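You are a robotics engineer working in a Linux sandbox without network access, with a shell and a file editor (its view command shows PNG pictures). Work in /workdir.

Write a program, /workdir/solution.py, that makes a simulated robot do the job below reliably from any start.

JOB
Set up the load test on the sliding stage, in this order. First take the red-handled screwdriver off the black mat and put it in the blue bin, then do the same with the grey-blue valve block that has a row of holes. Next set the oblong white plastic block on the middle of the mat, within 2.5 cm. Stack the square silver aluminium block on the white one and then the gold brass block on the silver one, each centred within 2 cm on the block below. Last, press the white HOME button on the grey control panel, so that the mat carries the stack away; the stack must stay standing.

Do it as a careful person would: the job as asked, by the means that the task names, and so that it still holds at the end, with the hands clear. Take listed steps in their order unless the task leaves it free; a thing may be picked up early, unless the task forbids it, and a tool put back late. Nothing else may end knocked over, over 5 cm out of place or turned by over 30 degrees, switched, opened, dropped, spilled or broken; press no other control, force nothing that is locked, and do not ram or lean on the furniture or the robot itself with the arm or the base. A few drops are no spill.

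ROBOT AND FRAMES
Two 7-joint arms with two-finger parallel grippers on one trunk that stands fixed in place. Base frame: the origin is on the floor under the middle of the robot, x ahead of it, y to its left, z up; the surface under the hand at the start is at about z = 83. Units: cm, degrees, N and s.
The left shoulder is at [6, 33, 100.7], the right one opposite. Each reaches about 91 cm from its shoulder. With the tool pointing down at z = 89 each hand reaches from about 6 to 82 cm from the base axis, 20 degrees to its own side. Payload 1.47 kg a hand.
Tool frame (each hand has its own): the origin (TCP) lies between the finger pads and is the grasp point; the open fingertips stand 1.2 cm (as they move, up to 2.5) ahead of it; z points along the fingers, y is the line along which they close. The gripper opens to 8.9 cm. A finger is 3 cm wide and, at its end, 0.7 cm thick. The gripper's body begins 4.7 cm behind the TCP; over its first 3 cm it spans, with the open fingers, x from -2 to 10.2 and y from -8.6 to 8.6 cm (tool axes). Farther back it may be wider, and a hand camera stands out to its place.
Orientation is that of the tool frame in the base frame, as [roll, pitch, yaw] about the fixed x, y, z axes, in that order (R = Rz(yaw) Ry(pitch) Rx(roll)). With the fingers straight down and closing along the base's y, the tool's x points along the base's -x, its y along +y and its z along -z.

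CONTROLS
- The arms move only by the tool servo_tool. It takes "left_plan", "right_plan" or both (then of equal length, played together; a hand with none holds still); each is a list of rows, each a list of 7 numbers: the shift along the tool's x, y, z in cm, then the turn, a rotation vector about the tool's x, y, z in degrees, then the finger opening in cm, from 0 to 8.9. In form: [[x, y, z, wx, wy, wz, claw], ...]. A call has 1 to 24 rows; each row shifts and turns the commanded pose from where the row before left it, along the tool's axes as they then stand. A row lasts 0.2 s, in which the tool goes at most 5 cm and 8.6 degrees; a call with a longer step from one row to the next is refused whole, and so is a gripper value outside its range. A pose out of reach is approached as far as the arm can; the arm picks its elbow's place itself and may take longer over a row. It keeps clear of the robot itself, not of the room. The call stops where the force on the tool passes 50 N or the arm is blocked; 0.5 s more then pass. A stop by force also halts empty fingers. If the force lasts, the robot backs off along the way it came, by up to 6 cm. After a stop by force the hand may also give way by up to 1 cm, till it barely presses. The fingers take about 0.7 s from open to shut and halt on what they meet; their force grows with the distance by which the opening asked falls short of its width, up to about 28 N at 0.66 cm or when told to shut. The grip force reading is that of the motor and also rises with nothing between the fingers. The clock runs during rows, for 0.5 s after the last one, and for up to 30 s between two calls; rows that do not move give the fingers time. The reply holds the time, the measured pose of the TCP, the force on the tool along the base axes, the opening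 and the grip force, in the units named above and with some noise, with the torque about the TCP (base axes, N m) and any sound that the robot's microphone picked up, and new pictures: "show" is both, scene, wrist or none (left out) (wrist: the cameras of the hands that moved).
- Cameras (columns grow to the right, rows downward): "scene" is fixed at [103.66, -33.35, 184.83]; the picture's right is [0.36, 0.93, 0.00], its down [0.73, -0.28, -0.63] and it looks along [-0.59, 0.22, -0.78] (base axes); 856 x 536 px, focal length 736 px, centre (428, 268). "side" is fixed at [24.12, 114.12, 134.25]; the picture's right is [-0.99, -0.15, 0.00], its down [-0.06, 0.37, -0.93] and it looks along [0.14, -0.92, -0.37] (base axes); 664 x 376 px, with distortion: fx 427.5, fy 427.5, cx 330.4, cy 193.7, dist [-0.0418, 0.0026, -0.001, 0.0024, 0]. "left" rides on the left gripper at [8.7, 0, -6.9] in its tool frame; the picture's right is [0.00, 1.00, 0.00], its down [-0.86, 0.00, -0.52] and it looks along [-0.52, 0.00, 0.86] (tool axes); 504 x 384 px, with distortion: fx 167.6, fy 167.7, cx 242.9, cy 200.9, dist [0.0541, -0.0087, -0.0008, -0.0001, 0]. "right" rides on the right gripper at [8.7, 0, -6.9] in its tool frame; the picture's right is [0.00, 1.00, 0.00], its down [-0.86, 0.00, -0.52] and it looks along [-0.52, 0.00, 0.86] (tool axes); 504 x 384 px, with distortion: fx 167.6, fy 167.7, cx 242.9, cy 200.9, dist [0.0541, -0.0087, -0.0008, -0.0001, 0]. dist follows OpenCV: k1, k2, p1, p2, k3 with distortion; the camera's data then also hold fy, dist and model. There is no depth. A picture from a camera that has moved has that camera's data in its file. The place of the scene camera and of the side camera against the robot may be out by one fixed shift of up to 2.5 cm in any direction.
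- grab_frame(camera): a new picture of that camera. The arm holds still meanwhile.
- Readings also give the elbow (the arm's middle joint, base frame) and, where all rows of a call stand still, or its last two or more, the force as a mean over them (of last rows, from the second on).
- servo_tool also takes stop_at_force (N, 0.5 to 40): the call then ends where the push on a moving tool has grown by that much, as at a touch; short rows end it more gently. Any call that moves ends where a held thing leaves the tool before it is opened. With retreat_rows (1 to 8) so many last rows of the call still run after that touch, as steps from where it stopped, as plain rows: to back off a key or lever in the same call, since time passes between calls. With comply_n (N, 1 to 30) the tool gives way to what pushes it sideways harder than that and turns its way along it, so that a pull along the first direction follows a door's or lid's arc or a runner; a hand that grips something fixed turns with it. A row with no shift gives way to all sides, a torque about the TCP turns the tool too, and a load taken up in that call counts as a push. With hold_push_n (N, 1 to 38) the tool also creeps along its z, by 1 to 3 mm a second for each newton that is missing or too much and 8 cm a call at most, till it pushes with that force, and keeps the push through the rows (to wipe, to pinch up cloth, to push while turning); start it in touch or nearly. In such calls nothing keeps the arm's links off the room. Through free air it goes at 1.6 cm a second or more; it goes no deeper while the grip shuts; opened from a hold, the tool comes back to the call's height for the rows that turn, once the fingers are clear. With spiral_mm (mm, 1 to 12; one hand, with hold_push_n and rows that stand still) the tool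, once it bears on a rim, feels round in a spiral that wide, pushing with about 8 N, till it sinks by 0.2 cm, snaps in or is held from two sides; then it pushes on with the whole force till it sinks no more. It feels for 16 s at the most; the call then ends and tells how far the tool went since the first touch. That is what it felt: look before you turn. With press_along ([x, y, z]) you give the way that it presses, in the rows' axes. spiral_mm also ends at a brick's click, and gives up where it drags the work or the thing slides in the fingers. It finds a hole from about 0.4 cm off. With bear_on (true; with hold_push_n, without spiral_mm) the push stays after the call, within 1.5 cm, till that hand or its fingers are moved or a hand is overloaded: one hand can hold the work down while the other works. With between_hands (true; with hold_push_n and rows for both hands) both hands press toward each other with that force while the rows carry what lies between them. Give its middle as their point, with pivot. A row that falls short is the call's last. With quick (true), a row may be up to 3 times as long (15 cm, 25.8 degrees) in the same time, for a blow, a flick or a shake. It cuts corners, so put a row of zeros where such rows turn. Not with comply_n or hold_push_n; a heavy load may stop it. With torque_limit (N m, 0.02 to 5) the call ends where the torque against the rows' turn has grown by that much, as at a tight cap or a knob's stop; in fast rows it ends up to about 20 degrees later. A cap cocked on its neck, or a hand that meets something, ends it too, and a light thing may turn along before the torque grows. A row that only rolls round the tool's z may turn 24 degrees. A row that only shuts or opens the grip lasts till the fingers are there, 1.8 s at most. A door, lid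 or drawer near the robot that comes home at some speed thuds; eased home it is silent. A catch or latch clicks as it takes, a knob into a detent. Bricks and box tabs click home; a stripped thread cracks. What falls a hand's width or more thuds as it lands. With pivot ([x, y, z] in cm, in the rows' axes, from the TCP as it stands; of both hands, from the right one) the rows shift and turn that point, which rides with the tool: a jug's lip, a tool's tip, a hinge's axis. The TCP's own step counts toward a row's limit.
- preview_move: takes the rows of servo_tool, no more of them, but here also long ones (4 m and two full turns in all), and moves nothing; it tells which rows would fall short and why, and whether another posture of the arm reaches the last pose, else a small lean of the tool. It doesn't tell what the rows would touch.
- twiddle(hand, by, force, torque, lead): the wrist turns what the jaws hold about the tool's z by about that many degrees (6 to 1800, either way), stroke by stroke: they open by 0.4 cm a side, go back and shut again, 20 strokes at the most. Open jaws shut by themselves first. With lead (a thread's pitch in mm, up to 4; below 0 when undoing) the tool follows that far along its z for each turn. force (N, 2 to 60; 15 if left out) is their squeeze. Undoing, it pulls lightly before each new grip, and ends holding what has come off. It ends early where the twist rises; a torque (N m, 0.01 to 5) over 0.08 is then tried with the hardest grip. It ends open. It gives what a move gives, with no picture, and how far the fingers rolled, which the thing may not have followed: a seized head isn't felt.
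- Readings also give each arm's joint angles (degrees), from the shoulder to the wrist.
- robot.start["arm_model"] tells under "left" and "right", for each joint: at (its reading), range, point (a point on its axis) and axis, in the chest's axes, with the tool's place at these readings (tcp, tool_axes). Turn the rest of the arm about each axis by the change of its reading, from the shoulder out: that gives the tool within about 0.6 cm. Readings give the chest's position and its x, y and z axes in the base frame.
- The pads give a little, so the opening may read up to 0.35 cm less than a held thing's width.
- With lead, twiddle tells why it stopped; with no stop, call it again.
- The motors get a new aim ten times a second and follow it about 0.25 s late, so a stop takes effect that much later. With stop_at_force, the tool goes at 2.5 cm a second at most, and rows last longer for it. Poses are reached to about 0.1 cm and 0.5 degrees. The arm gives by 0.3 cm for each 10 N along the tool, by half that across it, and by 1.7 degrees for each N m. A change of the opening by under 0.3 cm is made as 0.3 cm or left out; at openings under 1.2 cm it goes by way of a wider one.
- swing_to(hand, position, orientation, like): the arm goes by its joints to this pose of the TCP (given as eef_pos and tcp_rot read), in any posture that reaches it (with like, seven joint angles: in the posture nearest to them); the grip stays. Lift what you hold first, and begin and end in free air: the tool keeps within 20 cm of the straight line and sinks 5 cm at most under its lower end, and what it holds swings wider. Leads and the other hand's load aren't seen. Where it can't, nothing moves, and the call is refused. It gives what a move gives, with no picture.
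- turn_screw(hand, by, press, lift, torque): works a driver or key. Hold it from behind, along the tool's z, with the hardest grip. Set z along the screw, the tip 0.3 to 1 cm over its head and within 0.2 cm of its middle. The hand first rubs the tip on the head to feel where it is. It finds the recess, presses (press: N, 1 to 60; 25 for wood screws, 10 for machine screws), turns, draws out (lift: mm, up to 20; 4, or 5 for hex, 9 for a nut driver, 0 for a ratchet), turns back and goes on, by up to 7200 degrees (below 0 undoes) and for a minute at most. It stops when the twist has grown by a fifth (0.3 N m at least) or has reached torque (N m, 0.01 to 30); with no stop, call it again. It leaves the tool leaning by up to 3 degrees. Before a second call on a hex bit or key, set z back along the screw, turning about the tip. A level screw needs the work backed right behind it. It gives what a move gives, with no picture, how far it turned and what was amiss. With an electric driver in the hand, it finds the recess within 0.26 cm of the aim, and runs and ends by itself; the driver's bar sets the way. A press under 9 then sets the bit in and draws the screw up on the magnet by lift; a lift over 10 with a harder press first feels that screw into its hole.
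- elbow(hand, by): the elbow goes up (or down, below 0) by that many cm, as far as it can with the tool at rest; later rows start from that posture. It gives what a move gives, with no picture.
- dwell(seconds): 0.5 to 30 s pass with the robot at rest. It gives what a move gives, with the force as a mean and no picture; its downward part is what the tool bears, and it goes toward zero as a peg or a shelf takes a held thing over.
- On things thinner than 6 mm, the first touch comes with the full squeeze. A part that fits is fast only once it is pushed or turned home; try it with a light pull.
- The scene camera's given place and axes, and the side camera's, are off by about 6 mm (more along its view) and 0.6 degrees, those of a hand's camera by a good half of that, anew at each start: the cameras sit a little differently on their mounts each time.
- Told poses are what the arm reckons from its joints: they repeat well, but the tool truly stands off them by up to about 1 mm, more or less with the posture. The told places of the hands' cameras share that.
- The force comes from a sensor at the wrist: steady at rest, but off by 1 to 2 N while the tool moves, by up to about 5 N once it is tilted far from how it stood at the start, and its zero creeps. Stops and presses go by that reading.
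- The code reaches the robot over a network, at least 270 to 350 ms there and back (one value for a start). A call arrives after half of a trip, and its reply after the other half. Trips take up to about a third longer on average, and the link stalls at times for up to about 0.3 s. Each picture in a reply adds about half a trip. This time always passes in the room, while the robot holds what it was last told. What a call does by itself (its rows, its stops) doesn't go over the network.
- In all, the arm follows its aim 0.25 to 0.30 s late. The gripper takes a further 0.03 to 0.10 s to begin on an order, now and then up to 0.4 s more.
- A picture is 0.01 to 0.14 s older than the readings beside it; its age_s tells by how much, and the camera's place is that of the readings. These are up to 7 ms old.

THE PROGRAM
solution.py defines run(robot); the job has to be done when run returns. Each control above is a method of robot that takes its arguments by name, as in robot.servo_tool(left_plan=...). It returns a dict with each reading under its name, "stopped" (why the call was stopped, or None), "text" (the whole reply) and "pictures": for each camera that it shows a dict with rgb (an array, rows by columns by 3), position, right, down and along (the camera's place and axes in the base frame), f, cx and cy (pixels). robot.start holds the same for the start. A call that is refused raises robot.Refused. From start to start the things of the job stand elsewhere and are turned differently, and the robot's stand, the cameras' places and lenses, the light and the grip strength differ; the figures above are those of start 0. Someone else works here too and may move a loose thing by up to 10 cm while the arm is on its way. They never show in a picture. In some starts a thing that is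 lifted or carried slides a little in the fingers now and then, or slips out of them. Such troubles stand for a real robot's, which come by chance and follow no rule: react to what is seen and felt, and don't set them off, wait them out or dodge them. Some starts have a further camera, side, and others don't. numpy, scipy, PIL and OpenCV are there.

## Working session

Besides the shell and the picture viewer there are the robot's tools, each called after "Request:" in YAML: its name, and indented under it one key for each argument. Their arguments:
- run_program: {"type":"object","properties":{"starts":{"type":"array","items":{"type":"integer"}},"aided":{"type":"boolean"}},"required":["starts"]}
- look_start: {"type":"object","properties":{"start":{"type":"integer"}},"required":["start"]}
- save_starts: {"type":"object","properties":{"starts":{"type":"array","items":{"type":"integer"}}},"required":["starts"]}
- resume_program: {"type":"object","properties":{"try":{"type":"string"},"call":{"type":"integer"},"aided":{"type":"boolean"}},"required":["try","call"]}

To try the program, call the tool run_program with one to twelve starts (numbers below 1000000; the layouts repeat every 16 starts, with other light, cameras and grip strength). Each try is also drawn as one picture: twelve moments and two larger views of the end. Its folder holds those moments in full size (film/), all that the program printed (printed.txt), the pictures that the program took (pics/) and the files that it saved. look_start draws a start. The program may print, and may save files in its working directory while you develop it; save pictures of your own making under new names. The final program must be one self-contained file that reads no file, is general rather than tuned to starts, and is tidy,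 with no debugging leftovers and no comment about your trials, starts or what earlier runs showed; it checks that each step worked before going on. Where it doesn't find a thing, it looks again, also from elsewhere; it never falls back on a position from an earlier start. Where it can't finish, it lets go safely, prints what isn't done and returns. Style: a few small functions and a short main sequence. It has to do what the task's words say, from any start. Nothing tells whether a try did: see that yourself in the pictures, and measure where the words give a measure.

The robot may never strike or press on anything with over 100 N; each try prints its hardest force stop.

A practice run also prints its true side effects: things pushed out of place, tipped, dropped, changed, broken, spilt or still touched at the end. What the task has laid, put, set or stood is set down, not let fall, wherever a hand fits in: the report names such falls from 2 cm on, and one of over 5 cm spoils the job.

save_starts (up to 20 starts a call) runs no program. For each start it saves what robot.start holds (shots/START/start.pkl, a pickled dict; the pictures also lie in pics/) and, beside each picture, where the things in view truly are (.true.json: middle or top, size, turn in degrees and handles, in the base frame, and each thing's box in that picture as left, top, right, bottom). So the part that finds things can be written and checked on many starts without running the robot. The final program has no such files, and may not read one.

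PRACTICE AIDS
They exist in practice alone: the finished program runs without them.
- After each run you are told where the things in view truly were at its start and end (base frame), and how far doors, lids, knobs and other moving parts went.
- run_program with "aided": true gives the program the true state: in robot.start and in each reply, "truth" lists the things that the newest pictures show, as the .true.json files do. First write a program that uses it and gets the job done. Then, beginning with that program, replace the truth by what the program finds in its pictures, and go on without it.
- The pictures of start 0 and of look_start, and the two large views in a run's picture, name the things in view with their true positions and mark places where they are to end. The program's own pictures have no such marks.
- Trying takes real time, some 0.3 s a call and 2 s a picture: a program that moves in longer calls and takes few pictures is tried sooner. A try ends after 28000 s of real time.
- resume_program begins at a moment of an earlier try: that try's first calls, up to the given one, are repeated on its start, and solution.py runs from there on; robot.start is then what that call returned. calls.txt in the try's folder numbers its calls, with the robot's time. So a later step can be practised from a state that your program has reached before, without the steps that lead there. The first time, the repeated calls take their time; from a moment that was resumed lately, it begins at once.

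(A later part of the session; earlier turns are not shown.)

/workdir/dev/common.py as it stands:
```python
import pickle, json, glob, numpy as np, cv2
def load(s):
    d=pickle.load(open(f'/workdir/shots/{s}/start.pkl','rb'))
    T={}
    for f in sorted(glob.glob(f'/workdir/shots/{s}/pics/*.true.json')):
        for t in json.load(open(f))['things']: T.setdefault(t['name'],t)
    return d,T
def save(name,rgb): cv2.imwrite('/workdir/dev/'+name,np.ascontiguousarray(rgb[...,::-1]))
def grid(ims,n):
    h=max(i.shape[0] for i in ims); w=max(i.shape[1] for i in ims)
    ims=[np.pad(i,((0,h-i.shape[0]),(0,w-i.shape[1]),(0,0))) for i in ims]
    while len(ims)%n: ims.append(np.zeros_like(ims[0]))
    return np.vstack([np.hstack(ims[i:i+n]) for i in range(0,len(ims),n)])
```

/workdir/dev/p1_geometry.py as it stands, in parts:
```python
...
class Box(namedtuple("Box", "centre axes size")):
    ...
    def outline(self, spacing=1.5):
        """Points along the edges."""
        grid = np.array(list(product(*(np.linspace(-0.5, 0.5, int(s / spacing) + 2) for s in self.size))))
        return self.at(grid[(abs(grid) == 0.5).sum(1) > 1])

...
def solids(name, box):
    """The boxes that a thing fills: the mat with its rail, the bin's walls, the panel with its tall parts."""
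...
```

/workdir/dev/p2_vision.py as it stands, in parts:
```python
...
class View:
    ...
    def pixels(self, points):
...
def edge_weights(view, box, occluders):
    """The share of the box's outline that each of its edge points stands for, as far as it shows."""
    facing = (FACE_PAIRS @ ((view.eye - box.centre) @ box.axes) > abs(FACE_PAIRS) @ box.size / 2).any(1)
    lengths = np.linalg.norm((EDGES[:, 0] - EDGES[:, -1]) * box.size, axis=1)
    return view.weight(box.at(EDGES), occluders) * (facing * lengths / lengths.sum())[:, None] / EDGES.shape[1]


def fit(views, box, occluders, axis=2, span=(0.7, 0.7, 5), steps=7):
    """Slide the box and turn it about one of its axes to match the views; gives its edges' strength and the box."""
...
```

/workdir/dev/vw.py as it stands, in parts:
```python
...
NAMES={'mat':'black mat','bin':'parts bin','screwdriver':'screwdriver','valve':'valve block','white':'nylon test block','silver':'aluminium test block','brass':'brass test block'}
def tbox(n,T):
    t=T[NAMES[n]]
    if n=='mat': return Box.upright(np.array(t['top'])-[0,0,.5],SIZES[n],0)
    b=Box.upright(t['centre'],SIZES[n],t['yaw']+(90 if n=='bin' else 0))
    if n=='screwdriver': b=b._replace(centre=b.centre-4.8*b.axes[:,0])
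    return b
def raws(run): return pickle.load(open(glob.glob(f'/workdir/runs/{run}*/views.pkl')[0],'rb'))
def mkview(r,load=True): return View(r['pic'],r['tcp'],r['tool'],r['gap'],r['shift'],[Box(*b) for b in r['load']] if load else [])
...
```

View /workdir/dev/z.png

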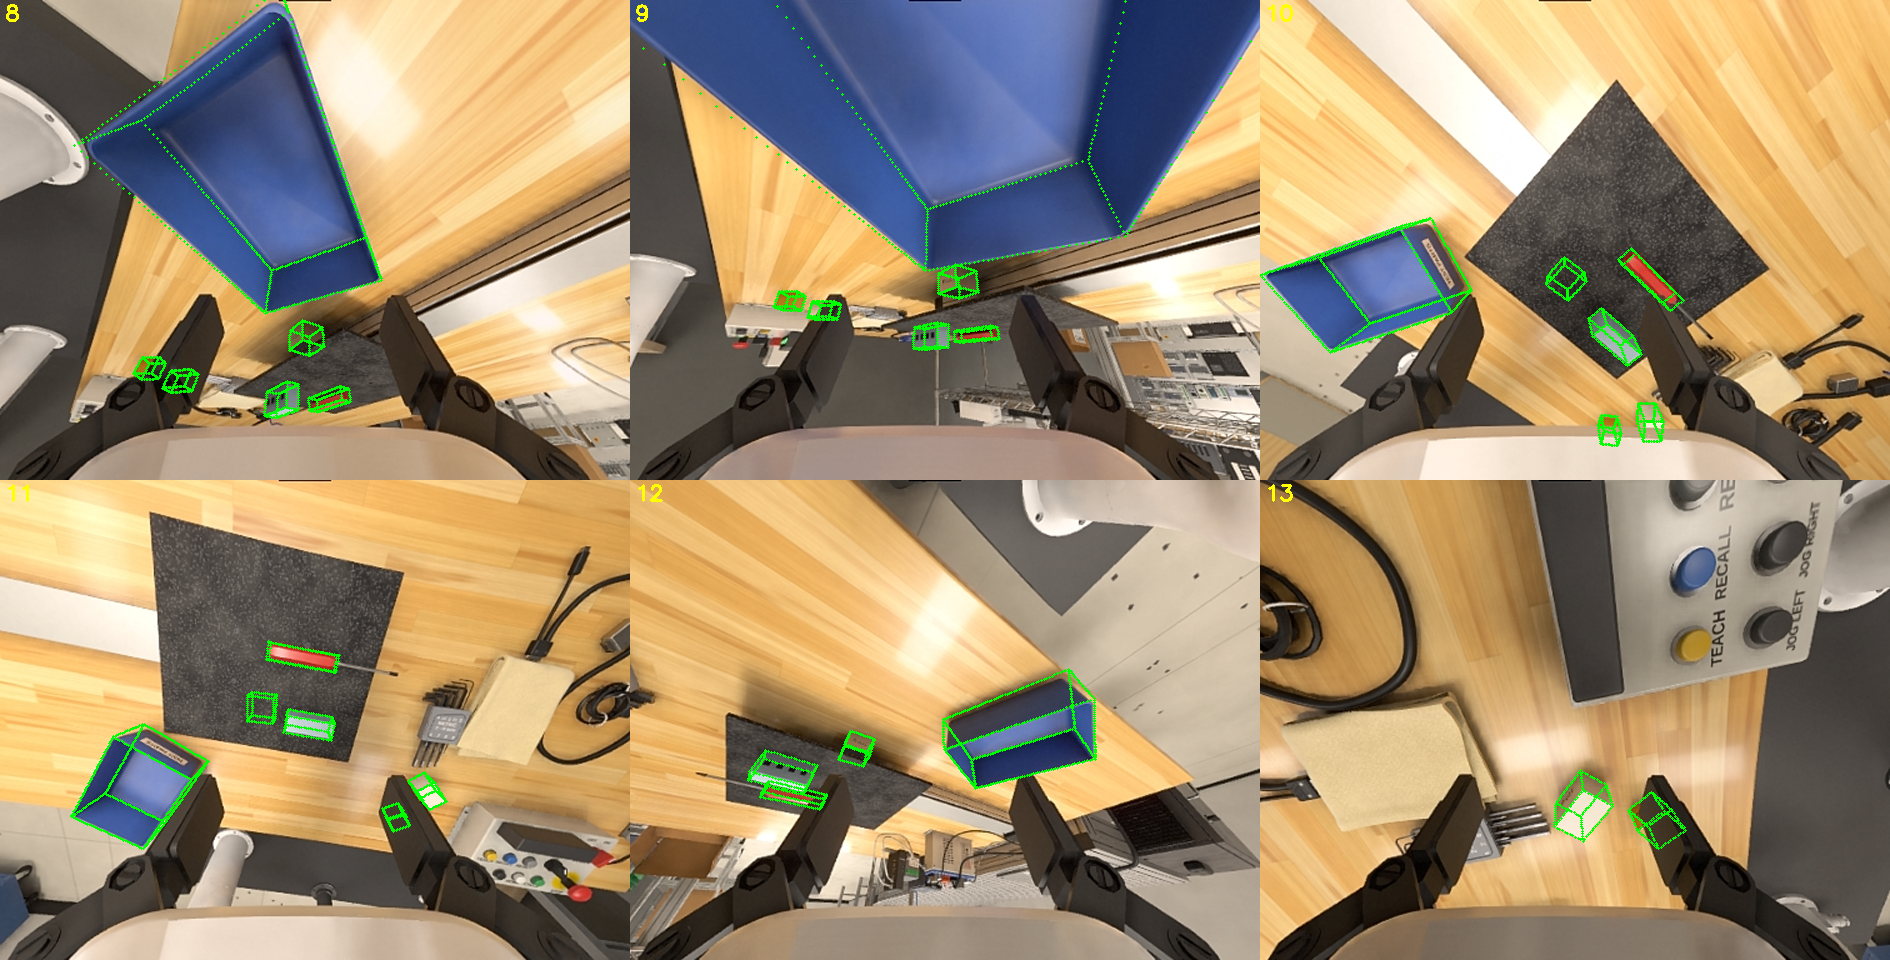

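```bash
cd /workdir/dev; cat > zm.py <<'E'
from vw import *
R=raws(sys.argv[1]); n=sys.argv[2]; ims=[]
T={}
for i in map(int,sys.argv[3:]):
    r=R[i]; v=mkview(r); b=tbox(n,r['truth'] if NAMES[n] in r['truth'] else R[-1]['truth']); c=v.pixels(b.centre[None])[0]
    w=max(40,np.ptp(v.pixels(b.outline()),axis=0).max()*0.9); k=200/w
    M=np.array([[-k,0,200+k*c[0]],[0,-k,200+k*c[1]]])
    im=cv2.warpAffine((255*(v.picture['rgb']/255.)**0.6).astype(np.uint8),M,(400,400),flags=cv2.INTER_CUBIC)
    for p in v.pixels(b.outline(20)): cv2.circle(im,tuple(int(x) for x in M@np.r_[p,1]),2,(0,255,0),-1)
    occ=solids('mat',tbox('mat',R[-1]['truth']))
    cv2.putText(im,f'{i} w{edge_weights(v,b,occ).sum():.2f} s{fit([v],b,occ)[0]:.2f}',(5,20),0,.7,(255,255,0),2); ims.append(im)
save('z.png',grid(ims,4))
E
python zm.py 008_start3 silver 4 5 7 9 12 14 17 19
```

```text
(no output)
```

View /workdir/dev/z.png

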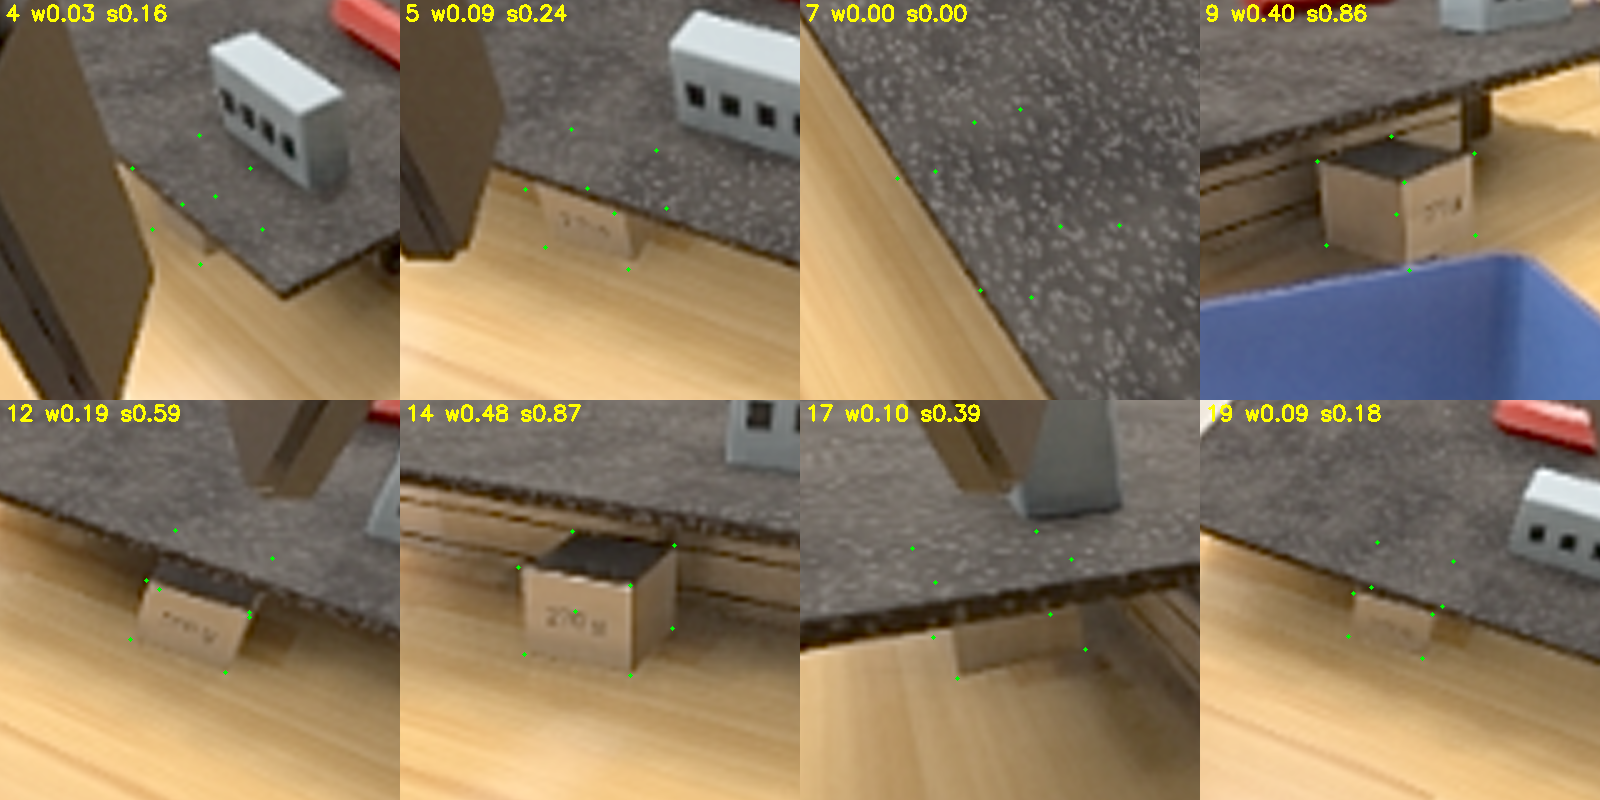

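```bash
cd /workdir/dev && cat mk.sh && cat p1_geometry.py p2_vision.py
```

```text
#!/bin/bash
cd /workdir/dev; cat p[0-9]_*.py > sol.py
if [ "$1" = final ]; then cp sol.py ../solution.py; else cat sol.py dbg.py $1 > ../solution.py; fi
"""Set up the load test on the sliding stage: clear the mat, stack three blocks on it, press HOME.

Things are found by fitting boxes of their size to the edges in the hand cameras' pictures. Viewpoints,
grips and set-down moves are searched for by how well the hand clears its surroundings.
A pose of a hand is [x, y, z, heading, pitch]: the hand camera looks toward the heading, and the fingers
lean that way by the pitch. Units are cm, degrees and N.
"""
from collections import namedtuple
from itertools import permutations, product

import cv2
import numpy as np
from scipy.spatial.transform import Rotation

BENCH, BIN_FLOOR, BUTTON_TOP, MAT_TOP = 83.0, 83.4, 90.0, 91.5
WORK_AREA = ((15, 92), (-45, 70))
OPEN = 8.9
CELL = 0.25
UP = np.array([0, 0, 1.0, 0, 0])
RANDOM = np.random.default_rng(0)

# Where each thing has to go, in the order of the job.
GOALS = {"screwdriver": "bin", "valve": "bin", "white": "mat", "silver": "white", "brass": "silver"}
STACK = ("white", "silver", "brass")
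# The screwdriver's box is its handle, with x toward the tip.
SIZES = {"mat": (30, 34, 1), "bin": (22, 15, 7.5), "screwdriver": (10.4, 2.4, 2.2), "valve": (7.6, 2.8, 4),
         "white": (6, 4, 4), "silver": (5, 5, 4), "brass": (4, 4, 3.5)}
COLOURS = {
    "mat": lambda L, a, b: (L < 50) & (np.hypot(a, b) < 10),
    "bin": lambda L, a, b: (b < -10) & (a > 0),
    "screwdriver": lambda L, a, b: (a > 16) & (a > 0.9 * b),
    "valve": lambda L, a, b: (b < 0) & (a < 1) & (L > 35),
    "white": lambda L, a, b: (L > 45) & (np.hypot(a, b) < 24),
    "silver": lambda L, a, b: (L > 12) & (np.hypot(a, b) < 16),
    "brass": lambda L, a, b: (b > 12) & (a < 0.4 * b),
    "wood": lambda L, a, b: (L > 35) & (a > 0) & (b > 24),
}
# The panel's caps by their place from HOME, with their colours.
BUTTONS = {
    (0, 0): lambda L, a, b: (L > 65) & (np.hypot(a, b) < 20),
    (0, -4.5): lambda L, a, b: (a < -15) & (b > 0),
    (5, 4.5): lambda L, a, b: b < -14,
    (5, 9): lambda L, a, b: (b > 35) & (a < 0.25 * b),
    (0, 9): lambda L, a, b: (L < 45) & (np.hypot(a, b) < 12),
}


class Setback(Exception):
    """A step went wrong; it can be tried again after a new look round."""


class Unfinished(Exception):
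    """The job cannot be carried on."""


# ---------------------------------------------------------------- geometry

def turn(axis, degrees):
    vectors = np.multiply.outer(degrees, np.eye(3)[axis])
    return Rotation.from_rotvec(vectors.reshape(-1, 3), degrees=True).as_matrix().reshape(*vectors.shape, 3)


def wrapped(degrees, period=360):
    return (degrees + period / 2) % period - period / 2


def tool_axes(poses):
    return turn(2, poses[..., 3]) @ turn(1, 180 - poses[..., 4])


def swept(poses, points):
    """Points of the tool frame in the base frame, at each of the poses."""
    return poses[..., None, :3] + points @ tool_axes(poses).swapaxes(-1, -2)


def ahead(heading):
    """The change of a pose by 1 cm toward the heading."""
    return np.stack([np.cos(np.radians(heading)), np.sin(np.radians(heading)), *[0 * heading] * 3], -1)


def spaced(poses, stride=4.5):
    """The way through the poses in steps of at most stride cm and 7.5 degrees."""
    way = [poses[0]]
    for a, b in zip(poses, poses[1:]):
        steps = max(np.linalg.norm((b - a)[:3]) / stride, np.linalg.norm((b - a)[3:]) / 7.5)
        way.extend(np.linspace(a, b, int(steps) + 2)[1:])
    return np.array(way)


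class Box(namedtuple("Box", "centre axes size")):
    @classmethod
    def upright(cls, centre, size, yaw=0.0):
        return cls(np.array(centre, float), turn(2, yaw), np.array(size, float))

    @classmethod
    def spanning(cls, *spans):
        return cls.upright(np.mean(spans, axis=1), abs(np.ptp(spans, axis=1)))

    @property
    def yaw(self):
        return np.degrees(np.arctan2(self.axes[1, 0], self.axes[0, 0]))

    @property
    def foot(self):
        return self.centre[2] - self.size[2] / 2

    @property
    def top(self):
        return self.centre[2] + self.size[2] / 2

    def carried(self, origin, axes):
        """This box, given in the frame of origin and axes, in the base frame."""
        return Box(origin + axes @ self.centre, axes @ self.axes, self.size)

    def seen_from(self, origin, axes):
        return self.carried(-origin @ axes, axes.T)

    def turned(self, yaw):
        return Box.upright(self.centre, self.size, self.yaw + yaw)

    def part(self, *spans):
        return Box.spanning(*spans).carried(self.centre, self.axes)

    def at(self, fractions):
        return self.centre + (fractions * self.size) @ self.axes.T

    def outline(self, spacing=1.5):
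        """Points along the edges."""
        grid = np.array(list(product(*(np.linspace(-0.5, 0.5, int(s / spacing) + 2) for s in self.size))))
        return self.at(grid[(abs(grid) == 0.5).sum(1) > 1])

    def beyond(self, points):
        return abs((points - self.centre) @ self.axes) - self.size / 2

    def distance(self, points):
        """Signed: below 0 inside the box."""
        x, y, z = np.moveaxis(self.beyond(points), -1, 0)
        return np.sqrt(x.clip(0) ** 2 + y.clip(0) ** 2 + z.clip(0) ** 2) + np.maximum(np.maximum(x, y), z).clip(None, 0)

    def hides(self, eye, points, margin=0.15):
        start, ray = (eye - self.centre) @ self.axes, (points - eye) @ self.axes + 1e-9
        a, b = ((side * (self.size / 2 + margin) - start) / ray for side in (-1, 1))
        return np.minimum(a, b).max(-1).clip(0) < np.maximum(a, b).min(-1).clip(None, 0.97)


def apart(a, b):
    return np.linalg.norm((a.centre - b.centre)[:2])


def solids(name, box):
    """The boxes that a thing fills: the mat with its rail, the bin's walls, the panel with its tall parts."""
    if name == "mat":
        return [box, box.part((-3.7, 4.3), (-15, 75), (-8, -0.5))]
    if name == "bin":
        walls = [((10.4, 12), (-8, 8)), ((-11.5, 11.5), (6.8, 8.4))]
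        return [box.part(*side * np.array(wall), (-3.75, 3.75)) for wall in walls for side in (-1, 1)]
    if name == "panel":
        return [box.part((-3.7, 14.4), (-15, 12.5), (-7.4, 0)), box.part((-3.7, 14.4), (-17, 14.5), (-7.4, -6.6)),
                box.part((10.5, 14.4), (-15, 10.5), (0, 3)), box.part((-2, 11), (-15, -7.5), (0, 3))]
    if name == "screwdriver":
        return [box, box.part((5.2, 14.8), (-0.3, 0.3), (-0.3, 0.3))]
    return [box]


def obstacles(things, *without):
    return [part for name, box in things.items() if name not in without for part in solids(name, box)]


# The bench and the robot's own mast and arm bases.
FIXED = [Box.spanning((15, 200), (-200, 200), (0, BENCH)), Box.spanning((-5, 5), (-5, 5), (0, 200)),
         Box.spanning((-2, 14), (25, 41), (0, 108)), Box.spanning((-2, 14), (-41, -25), (0, 108))]
# A finger with its links, from the inner edge of its tip; the rest of the hand, in the tool frame.
FINGER = [Box.spanning((-1.5, 1.5), (0, out), span)
          for out, span in ((0.8, (-1.8, 0)), (1.3, (-4.2, -1.8)), (2.8, (-5.8, -4.2)), (4.5, (-8.5, -5.8)))]
BODY = [Box.spanning((-2, 2.2), (-5.3, 5.3), (-7.7, -4.7)), Box.spanning((-3.4, 4.1), (-5.6, 5.6), (-15, -7.7)),
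        Box.spanning((-5.8, -3.4), (-2, 2), (-12, -7.7)), Box.spanning((-4.5, 4.5), (-4.5, 4.5), (-29, -15)),
        Box.spanning((7.4, 11), (-2.2, 2.2), (-10.5, -6.2))]
FINGER_POINTS = np.unique(np.vstack([part.outline(2) for part in FINGER]).round(2), axis=0)
BODY_POINTS = np.vstack([part.outline(0.3 * abs(part.centre[2])) for part in BODY])


def fingertip(gap):
    """The inner edge of the +y finger's tip in the tool frame; it swings on 5.5 cm links."""
    return np.stack([0 * gap, gap / 2, np.sqrt(5.5 ** 2 - (gap / 2 - 0.9) ** 2) - 3.0], -1)


def hand_parts(gap):
    """The fingers and the palm, in the tool frame."""
    return [BODY[0], *(part._replace(centre=(part.centre + fingertip(gap)) * (1, side, 1))
                       for part in FINGER for side in (-1, 1))]


def hand_points(gap):
    finger = FINGER_POINTS + fingertip(gap)[..., None, :]
    return np.concatenate([finger, finger * (1, -1, 1), BODY_POINTS + 0 * finger[..., :1, :]], -2)


# ---------------------------------------------------------------- vision

FACE_PAIRS = np.array([[np.roll([0, a, 0], k), np.roll([0, 0, b], k)] for k in range(3) for a in (-1, 1) for b in (-1, 1)])
EDGES = FACE_PAIRS.sum(1)[:, None] / 2 + np.cross(*FACE_PAIRS.swapaxes(0, 1))[:, None] * np.linspace(-0.42, 0.42, 10)[:, None]
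TOP_FACE = np.array(list(product(np.linspace(-0.35, 0.35, 6), np.linspace(-0.3, 0.3, 4), [0.5])))


def read(image, pixels):
    rows = pixels.reshape(-1, pixels.shape[-2], 2).astype(np.float32)
    return cv2.remap(image, rows, None, cv2.INTER_LINEAR).reshape(pixels.shape[:-1] + image.shape[2:])


def edge_strength(tensor, direction):
    """Log ratio of the colour change across a direction in the picture to the change along it."""
    x, y = np.moveaxis(direction / (np.linalg.norm(direction, axis=-1, keepdims=True) + 1e-9), -1, 0)
    xx, xy, yy = np.moveaxis(tensor, -1, 0)
    along = x * x * xx + 2 * x * y * xy + y * y * yy
    return 0.5 * np.log((xx + yy - along + 1) / (along + 1))


class View:
    """A hand camera's picture, with where it was taken from."""

    def __init__(self, picture, tcp, tool, gap, camera_shift, load=()):
        self.picture, self.tcp, self.tool, self.gap = picture, tcp, tool, gap
        self.eye = picture["position"] + tool @ camera_shift
        self.hand = [part.carried(tcp, tool) for part in hand_parts(gap)]
        self.load = [part.carried(tcp, tool) for part in load]
        self.lab = cv2.cvtColor(picture["rgb"].astype(np.float32) / 255, cv2.COLOR_RGB2Lab)
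        dy, dx = np.gradient(cv2.GaussianBlur(self.lab, (0, 0), 0.9), axis=(0, 1))
        self.tensor = np.dstack([(dx * dx).sum(2), (dx * dy).sum(2), (dy * dy).sum(2)])

    def pixels(self, points):
        p = self.picture
        x, y, depth = ((points - self.eye) @ p[axis] for axis in ("right", "down", "along"))
        x, y = (np.clip(v / np.maximum(depth, 1e-3), -1.9, 1.9) for v in (x, y))
        k1, k2, p1, p2, k3 = p["dist"]
        r = x * x + y * y
        gain = 1 + r * (k1 + r * (k2 + r * k3))
        return np.stack([p["cx"] + p["f"] * (x * gain + 2 * p1 * x * y + p2 * (r + 2 * x * x)),
                         p["cy"] + p["fy"] * (y * gain + 2 * p2 * x * y + p1 * (r + 2 * y * y))], -1)

    def weight(self, points, occluders):
        """How well each point shows: 0 if it is hidden or out of the picture, less when it is far."""
        pixels = self.pixels(points)
        seen = ((pixels > 3) & (pixels < np.array(self.lab.shape[1::-1]) - 4)).all(-1)
        for box in [*self.hand, *self.load, *occluders]:
            seen[seen] = ~box.hides(self.eye, points[seen])
        return seen * np.minimum(1, 30 / np.linalg.norm(points - self.eye, axis=-1)) ** 2

    def edges(self, lines):
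        pixels = self.pixels(lines)
        return edge_strength(read(self.tensor, pixels), np.gradient(pixels, axis=-2))

    def coloured(self, points, colour):
        return colour(*np.moveaxis(read(self.lab, self.pixels(points)), -1, 0))


def climb(score, span, steps=7, rounds=4):
    """The three offsets within about +-span that score best, by ever finer grids."""
    grid = np.array(list(product(np.linspace(-1, 1, steps), repeat=3))) * span
    best = np.zeros(3)
    for level in range(rounds):
        trials = best + grid * 0.35 ** level
        best = trials[np.argmax(score(trials))]
    return best


def camera_shift(views):
    """How far a hand camera sits off the place assumed for it, from where the open fingers show."""
    y = views[0].gap / 2 + 0.15
    outline = np.array([(-1.5, y, -2), (-1.5, y, 1.2), (1.5, y, 1.2), (1.5, y + 0.6, 1.2), (1.5, y + 0.6, -0.2)])
    lines = np.linspace(outline[:-1], outline[1:], 8, axis=1)[:, 1:-1]
    lines = np.concatenate([lines, lines * (1, -1, 1)])
    return climb(lambda shifts: sum(view.edges(view.tcp + (lines - shifts[:, None, None]) @ view.tool.T).mean((1, 2))
                                    for view in views), 1.2, steps=13)


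def edge_weights(view, box, occluders):
    """The share of the box's outline that each of its edge points stands for, as far as it shows."""
    facing = (FACE_PAIRS @ ((view.eye - box.centre) @ box.axes) > abs(FACE_PAIRS) @ box.size / 2).any(1)
    lengths = np.linalg.norm((EDGES[:, 0] - EDGES[:, -1]) * box.size, axis=1)
    return view.weight(box.at(EDGES), occluders) * (facing * lengths / lengths.sum())[:, None] / EDGES.shape[1]


def fit(views, box, occluders, axis=2, span=(0.7, 0.7, 5), steps=7):
    """Slide the box and turn it about one of its axes to match the views; gives its edges' strength and the box."""
    def moved(offsets):
        return box.centre + offsets[:, :2] @ np.delete(box.axes, axis, 1).T, box.axes @ turn(axis, offsets[:, 2])

    def strength(offsets):
        centres, axes = moved(offsets)
        lines = centres[:, None, None] + (EDGES * box.size) @ axes.swapaxes(1, 2)[:, None]
        return sum(((view.edges(lines[:, weight.any(1)]) * weight[weight.any(1)]).sum((1, 2))
                    for view, weight in zip(views, weights) if weight.any()), np.zeros(len(offsets)))

    weights = [edge_weights(view, box, occluders) for view in views]
    best = climb(strength, span, steps)[None]
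    (centre,), (axes,) = moved(best)
    return strength(best)[0] / (np.sum(weights) + 0.2), Box(centre, axes, box.size)


def colour_share(views, points, colour, occluders):
    weights = [view.weight(points, occluders) for view in views]
    hits = [weight * view.coloured(points, colour) for view, weight in zip(views, weights)]
    return np.sum(hits, axis=0) / (np.sum(weights, axis=0) + 0.01)


def around(box, reach):
    return [(middle - reach, middle + reach) for middle in box.centre[:2]]


def ground(area, height, cell=CELL):
    (x0, x1), (y0, y1) = area
    return np.stack(np.meshgrid(np.arange(x0, x1, cell), np.arange(y0, y1, cell), [height]), -1)[:, :, 0]


def correlate(layer, figure, yaw):
    """The mean of a ground map over a figure of points turned by yaw, for every place of the figure."""
    cells = np.round(figure @ turn(2, yaw)[:2, :2].T / CELL).astype(int)
    radius = abs(cells).max()
    kernel = np.zeros((2 * radius + 1, 2 * radius + 1), np.float32)
    np.add.at(kernel, tuple((cells + radius).T[::-1]), 1 / len(cells))
    return cv2.filter2D(layer.astype(np.float32), -1, kernel, borderType=cv2.BORDER_CONSTANT)


def peaks(scores, grid, yaws, count):
    best = scores.max(0)
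    for _ in range(count):
        cell = np.unravel_index(best.argmax(), best.shape)
        yield best[cell], grid[cell], yaws[scores[:, cell[0], cell[1]].argmax()]
        best[np.linalg.norm(grid - grid[cell], axis=-1) < 3] = -np.inf


def sightings(views, name, size, level, area, occluders, count=4):
    """Scored boxes of this size, standing at this level, where the views show one of the thing's colour."""
    grid = ground(area, level + size[2])
    yaws = np.arange(0, 180, 3 if size[0] > 15 else 7.5)
    runs = np.zeros((len(yaws), *grid.shape[:2]), np.float32)
    weights = np.full(grid.shape[:2], 0.4)
    for view in views:
        pixels, weight = view.pixels(grid), view.weight(grid, occluders)
        seen = weight > 0
        tensor, (dy, dx) = read(view.tensor, pixels)[seen], (d[seen] for d in np.gradient(pixels, axis=(0, 1)))
        for run, angle in zip(runs, np.radians(yaws)):
            run[seen] += weight[seen] * edge_strength(tensor, dx * np.cos(angle) + dy * np.sin(angle))
        weights += weight
    colour = colour_share(views, grid, COLOURS[name], occluders)
    sides = np.array(list(product(np.linspace(-0.45, 0.45, 30), (-0.5, 0.5))))
    scores = np.array([(correlate(along / weights, sides * size[:2], yaw) +
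                        correlate(across / weights, sides[:, ::-1] * size[:2], yaw)) *
                       correlate(colour, (TOP_FACE * size)[:, :2], yaw)
                       for yaw, along, across in zip(yaws, runs, np.roll(runs, len(yaws) // 2, 0))])
    if name == "mat":
        scores[abs(wrapped(yaws, 180)) > 30] = 0
    for _, place, yaw in peaks(scores, grid, wrapped(yaws, 180), count):
        score, box = fit(views, Box.upright(place - (0, 0, size[2] / 2), size, yaw), occluders)
        face = box.at(TOP_FACE)
        shown = sum(view.weight(face, occluders) for view in views) > 0
        share = colour_share(views, face, COLOURS[name], occluders).sum() / max(shown.sum(), 1)
        yield score * min(1, share / 0.6), box


def align_handle(views, box, occluders):
    """The screwdriver's box, slid to the middle of the red handle and turned toward the shaft."""
    line = box.centre + np.outer(np.arange(-9, 9, 0.1), box.axes[:, 0])
    red = sum(view.weight(line, occluders) * (view.coloured(line, COLOURS["screwdriver"]) - 0.5) for view in views)
    match = np.convolve(red, np.ones(int(box.size[0] / 0.1)), "same")
    box = box._replace(centre=line[match >= match.max() - 2 * abs(red).max()].mean(0))
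    return max(box, box.turned(180), key=lambda end: fit(views, solids("screwdriver", end)[1], occluders)[0])


def find_panel(views, area):
    """A box on the HOME button's top that is turned as the panel is."""
    grid, yaws = ground(area, BUTTON_TOP), np.arange(-40, 41, 2)
    cap = np.array([p for p in product(np.arange(-1, 1.1, CELL), repeat=2) if np.hypot(*p) < 1.05])
    layers = {place: colour_share(views, grid, colour, []) for place, colour in BUTTONS.items()}
    scores = np.array([sum(correlate(layer, cap + place, yaw) for place, layer in layers.items()) for yaw in yaws])
    score, place, yaw = next(peaks(scores, grid, yaws, 1))
    if score < 3:
        raise Setback("the control panel was not found")
    return Box.upright(place, (2, 2, 0), yaw)
```

```bash
cd /workdir/dev && cat p3_arm.py p4_plan.py
```

```text
# ---------------------------------------------------------------- arms

class Arm:
    """One arm with its hand and camera. While it holds a thing, held is that thing's box in the tool frame."""

    def __init__(self, robot, side):
        self.robot, self.side, self.reply = robot, side, robot.start
        self.sign = 1 if side == "left" else -1
        self.shoulder = np.add(robot.start["chest position"], robot.start["arm_model"][side]["point"][0])
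        self.opening, self.holding, self.held = OPEN, None, None
        self.camera_shift, self.missed = np.zeros(3), []

    def reading(self, name):
        return np.array(self.reply[f"{self.side}_{name}"], float)

    def frame(self):
        return self.reading("eef_pos"), Rotation.from_euler("xyz", self.reading("tcp_rot"), degrees=True).as_matrix()

    def pose(self):
        tcp, tool = self.frame()
        return self.wound(np.r_[tcp, np.degrees(np.arctan2([-tool[0, 1], -tool[2, 0]], [tool[1, 1], -tool[2, 2]]))])

    def load(self):
        return solids(self.holding, self.held) if self.holding else []

    def points(self):
        return np.vstack([hand_points(self.reading("finger_gap")), *(part.outline() for part in self.load())])

    def bearing(self, poses):
        return np.degrees(np.arctan2(poses[..., 1] - self.shoulder[1], poses[..., 0] - self.shoulder[0]))

    def twist(self, poses):
        """About how far the wrist is turned from the middle of its range."""
        return wrapped(poses[..., 3] - self.bearing(poses) - 170 * self.sign)

    def wound(self, poses):
        """The poses with their headings counted as the wrist turns."""
        heading = self.twist(poses) + self.bearing(poses) + 170 * self.sign
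        return np.concatenate([poses[..., :3], heading[..., None], poses[..., 4:]], -1)

    def strain(self, poses):
        """Near 0 for easy poses; 1 at the limits of reach and wrist, and where the arm has failed before."""
        along = tool_axes(poses)[..., 2]
        wrist = poses[..., :3] - 24.7 * along - self.shoulder
        span = np.hypot((wrist * along).sum(-1), np.linalg.norm(np.cross(wrist, along), axis=-1) - 7.6)
        limits = np.exp([(span - 65) / 1.2, (19 - span) / 2.5, (abs(self.twist(poses)) - 160) / 6]).sum(0)
        return limits + sum(np.exp(-((wrapped(poses - pose) / (6, 6, 6, 40, 20)) ** 2).sum(-1)) for pose in self.missed)

    def detour(self, poses):
        """A small cost for the way to the poses."""
        return np.linalg.norm((self.wound(poses) - self.pose()) / (200, 200, 200, 900, 900), axis=-1)

    def play(self, rows, **options):
        self.reply = self.robot.servo_tool(**{f"{self.side}_plan": [[*map(float, row), self.opening] for row in rows]},
                                           **options)
        if self.holding and (self.reading("finger_gap") < 1.5 or "left the tool" in (self.reply["stopped"] or "")):
            name, self.holding = self.holding, None
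            raise Setback(f"the {name} slipped out of the fingers")
        return self.reply["stopped"]

    def steer(self, poses, stride=4.5, **options):
        """Go through the poses; gives the reason if the move was stopped."""
        way = spaced([self.pose(), *self.wound(np.array(poses))], stride)
        places, axes = way[:, :3], tool_axes(way)
        places[0], axes[0] = self.frame()
        turns = Rotation.from_matrix(axes[:-1].swapaxes(1, 2) @ axes[1:]).as_rotvec(degrees=True)
        rows = np.c_[np.einsum("nji,nj->ni", axes[:-1], np.diff(places, axis=0)), turns]
        for first in range(0, len(rows), 24):
            if stopped := self.play(rows[first:first + 24], **options):
                return stopped

    def move(self, poses, **options):
        stopped = self.steer(poses, **options)
        if stopped or (abs(wrapped(self.pose() - poses[-1])) > (1.5, 1.5, 1.5, 5, 5)).any():
            self.missed.append(poses[-1])
            raise Setback(stopped or "a pose was out of reach")

    def set_fingers(self, opening):
        self.opening = float(opening)
        self.play(np.zeros((3, 6)))

    def look(self):
        self.play(np.zeros((1, 6)), show="wrist")
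        return View(self.reply["pictures"][self.side], *self.frame(), self.reading("finger_gap"), self.camera_shift,
                    self.load())

    def unfold(self):
        """Take the elbow-up posture that all other moves start from."""
        rotation = Rotation.from_matrix(tool_axes(np.array([0, 0, 0, 50 * self.sign, 0]))).as_euler("xyz", degrees=True)
        self.reply = self.robot.swing_to(hand=self.side, position=[38, 33 * self.sign, 118],
                                         orientation=rotation.tolist(), like=[15, -25, -10, 110, -5, 95, -120])


# ---------------------------------------------------------------- planning

def search(cost, *bounds, count=600):
    """The least cost within the bounds and the values that give it, by ever narrower random trials."""
    low, high = np.array(bounds, float).T
    trials = RANDOM.uniform(low, high, (count, len(low)))
    for spread in np.geomspace(0.2, 0.01, 9):
        costs = cost(*trials.T)
        best = trials[np.argsort(costs)[:8]]
        near = np.repeat(best, count // 40, 0)
        trials = np.r_[best, (near + RANDOM.normal(0, spread, near.shape) * (high - low)).clip(low, high)]
    return costs.min(), best[:1].T


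def risk(points, boxes, room=0.35):
    """For each trial's points: 1 for each box that they touch, fading as they clear it by more than room."""
    points = points.reshape(len(points), -1, 3)
    low, high = points.min((0, 1)) - 6 * room, points.max((0, 1)) + 6 * room
    total = np.zeros(len(points))
    for box in boxes:
        reach = abs(box.axes) @ box.size / 2
        if (box.centre + reach > low).all() and (box.centre - reach < high).all():
            total += np.exp(-box.distance(points).min(1) / room)
    return total


def route(arm, things, goal):
    """Up, round the shoulder and down to the goal, no higher than it takes to be well clear."""
    ends = arm.wound(np.array([arm.pose(), goal]))
    radius, bearing = np.linalg.norm((ends - np.r_[arm.shoulder, 0, 0])[:, :2], axis=1), arm.bearing(ends)
    count = len(spaced(ends, 4.2))
    way = np.linspace(*ends, count)
    way[:, :2] = arm.shoulder[:2] + np.linspace(*radius, count)[:, None] * ahead(np.linspace(*bearing, count))[:, :2]
    for height in np.arange(BENCH, 112):
        way[:, 2] = way[:, 2].clip(height)
        if risk(swept(spaced(way, 1.5), arm.points())[None], FIXED[:1] + obstacles(things), 1) < 0.12:
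            break
    return [*way, goal]


def plan_view(arm, things, spots, wanted, *without):
    """The safe pose from which the hand camera best sees the wanted spots."""
    occluders, points = obstacles(things, *without), arm.points()
    unknown = [Box.spanning((15, 200), (-200, 200), (0, BENCH + 8)), things["mat"].part((-15, 15), (-17, 17), (0, 4.5))]
    camera, right, down, along = np.array([[8.7, 0, -6.9], [0, 1, 0], [-0.86, 0, -0.52], [-0.52, 0, 0.86]])
    in_the_way = arm.load() + hand_parts(arm.reading("finger_gap"))[3:5]

    def cost(*values):
        poses = np.stack(values, -1)
        eyes = swept(poses, camera[None])
        local = (spots - poses[:, None, :3]) @ tool_axes(poses)
        rays, distance = local - camera, np.linalg.norm(spots - eyes, axis=-1)
        aside = np.hypot(0.8 * rays @ right, rays @ down) / np.maximum(rays @ along, 0.01)
        hidden = np.any([box.hides(eyes, spots) for box in occluders] + [box.hides(camera, local, 1) for box in in_the_way], 0)
        steep = ((eyes - spots)[..., 2] / distance / 0.7).clip(0.01, 1) ** 0.5
        quality = ~hidden * steep * (1.5 - aside).clip(0, 1) * (20 / distance).clip(0, 1)
        return (-np.log(quality @ wanted / wanted.sum() + 0.01) + 3 * arm.strain(poses) + (poses[:, 4] / 80) ** 2 +
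                3 * risk(swept(poses, points), FIXED + unknown + obstacles(things), 0.8) + arm.detour(poses))

    middle = wanted @ spots / wanted.sum()
    return search(cost, (max(middle[0] - 35, 24), middle[0] + 15), (middle[1] - 35, middle[1] + 35),
                  (94, 118), (0, 360), (-35, 35), count=1000)[1][:, 0]


def plan_grip(arm, things, name, goal):
    """Cost, poses from hover to grip, and finger opening for taking a thing that is to go to the point goal."""
    box, others = things[name], FIXED + obstacles(things, name)
    outline = np.vstack([part.outline() for part in solids(name, box)])
    pad = np.array(list(product(np.linspace(-1.2, 1.2, 4), [0], np.linspace(-3.4, -0.3, 6))))
    hold = {"screwdriver": 0.5, "valve": 0.75}.get(name, 0.9)
    balance = box.centre + (1.5 * box.axes[:, 0] if name == "screwdriver" else 0)

    def moves(face, skew, pitch, shift, height, slack, slant, length):
        heading, width = box.yaw + 90 * face + skew, box.size[1 - face % 2] + 0 * skew
        grip = np.c_[balance + np.outer(height, UP[:3]), heading, pitch] + shift[:, None] * ahead(heading)
        back = length[:, None] * (np.sin(np.radians(slant))[:, None] * ahead(heading) + np.outer(np.cos(np.radians(slant)), UP))
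        opening = np.minimum(OPEN, width + box.size[face % 2] * abs(np.sin(np.radians(skew))) + 2 * slack)
        return grip, back, opening, width

    def cost(face, skew, pitch, shift, height, slack, slant, length):
        grip, back, opening, width = moves(face, skew, pitch, shift, height, slack, slant, length)
        lifts = np.stack([0 * back, 0.25 * back, 0.6 * back, back, back + 4 * UP], 1)
        hand = swept(grip[:, None] + lifts, hand_points(opening)[:, None])
        pads = swept(grip, pad + fingertip(width)[:, None] * (0, 0, 1))
        covered = (0.5 - box.distance(pads)).clip(0, 1) + 1e-6
        lever = np.linalg.norm(((covered[..., None] * pads).sum(1) / covered.sum(1)[:, None] - balance)[:, :2], axis=1)
        arrivals = np.stack(np.broadcast_arrays(*goal, np.arange(0, 360, 20)[:, None], pitch), -1)
        return (risk(np.concatenate([hand[:, 0], swept(grip, hand_points(width))], 1), others) + risk(hand[:, 1:], others) +
                0.5 * risk(hand, [box]) + risk(outline + lifts[:, 2:, None, :3], [o for o in others if o.top > box.top]) +
                arm.strain(grip) + 0.3 * arm.strain(grip + back) + arm.strain(arrivals).min(0) +
                2 * (covered.mean(1) - hold) ** 2 + 0.03 * lever ** 2 + (skew / 35) ** 2 + (pitch / 130) ** 2 +
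                (slant / 400) ** 2 + 0.004 * length + 0.2 * arm.detour(grip))

    faces = (0, 2) if GOALS[name] == "bin" else range(4)
    found = [(*search(lambda *values: cost(face, *values), (-25, 25), (-65, 35), (-3.5, 3.5), (-1, 3.5), (0.5, 1.5),
                      (-90, 90), (6, 14), count=400), face) for face in faces]
    least, values, face = min(found, key=lambda trial: trial[0])
    grip, back, opening, _ = (value[0] for value in moves(face, *values))
    return least, [grip + back, grip], opening


def plan_set_down(arm, things, level, area, wish, roomy=True):
    """Cost and poses from hover to rest for standing the held thing at this level, with its middle in the area.

    wish gives a further cost from the points of its outline at rest. Where it isn't roomy, the thing may go in tilted,
    slide ahead and be let go just short of the floor.
    """
    held, gap = arm.held, arm.reading("finger_gap")
    outline = np.vstack([part.outline(0.9) for part in arm.load()])
    around = FIXED + obstacles(things)
    pitch = np.degrees(np.arctan2(-held.axes[0, 2], -held.axes[2, 2]))

    def moves(x, y, heading, tilt, slide, drop):
        rest = np.stack(np.broadcast_arrays(x, y, level + held.size[2] / 2 + drop, heading, pitch), -1)
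        rest[:, :3] -= tool_axes(rest) @ held.centre
        low = rest + np.outer(tilt, (0, 0, 0, 0, 1)) - slide[:, None] * ahead(heading)
        low[:, 2] += level + drop + 1.2 - swept(low, outline)[..., 2].min(1)
        rise = 3 if roomy else 8
        return np.stack([low + rise * UP, low + 0.67 * rise * UP, low + 0.33 * rise * UP, low, (low + rest) / 2, rest], 1)

    def cost(x, y, heading, tilt, slide, drop):
        way = moves(x, y, heading, tilt, slide, drop)
        return (risk(swept(way, hand_points(gap + 1.2)), around) + arm.strain(way).max(1) +
                risk(swept(way, outline), [box for box in around if box.top > level + 0.5]) +
                wish(swept(way[:, -1], outline)) + arm.detour(way[:, 0]) + (tilt / 70) ** 2 + 0.02 * abs(slide) + 0.25 * drop)

    freedom = [(0, 0)] * 3 if roomy else [(-35, 35), (-7, 7), (0, 1.2)]
    least, values = min((search(cost, *area, (heading, heading + 90), *freedom, count=120 if roomy else 600)
                         for heading in range(0, 360, 90)), key=lambda trial: trial[0])
    return least, moves(*values)[0]
```

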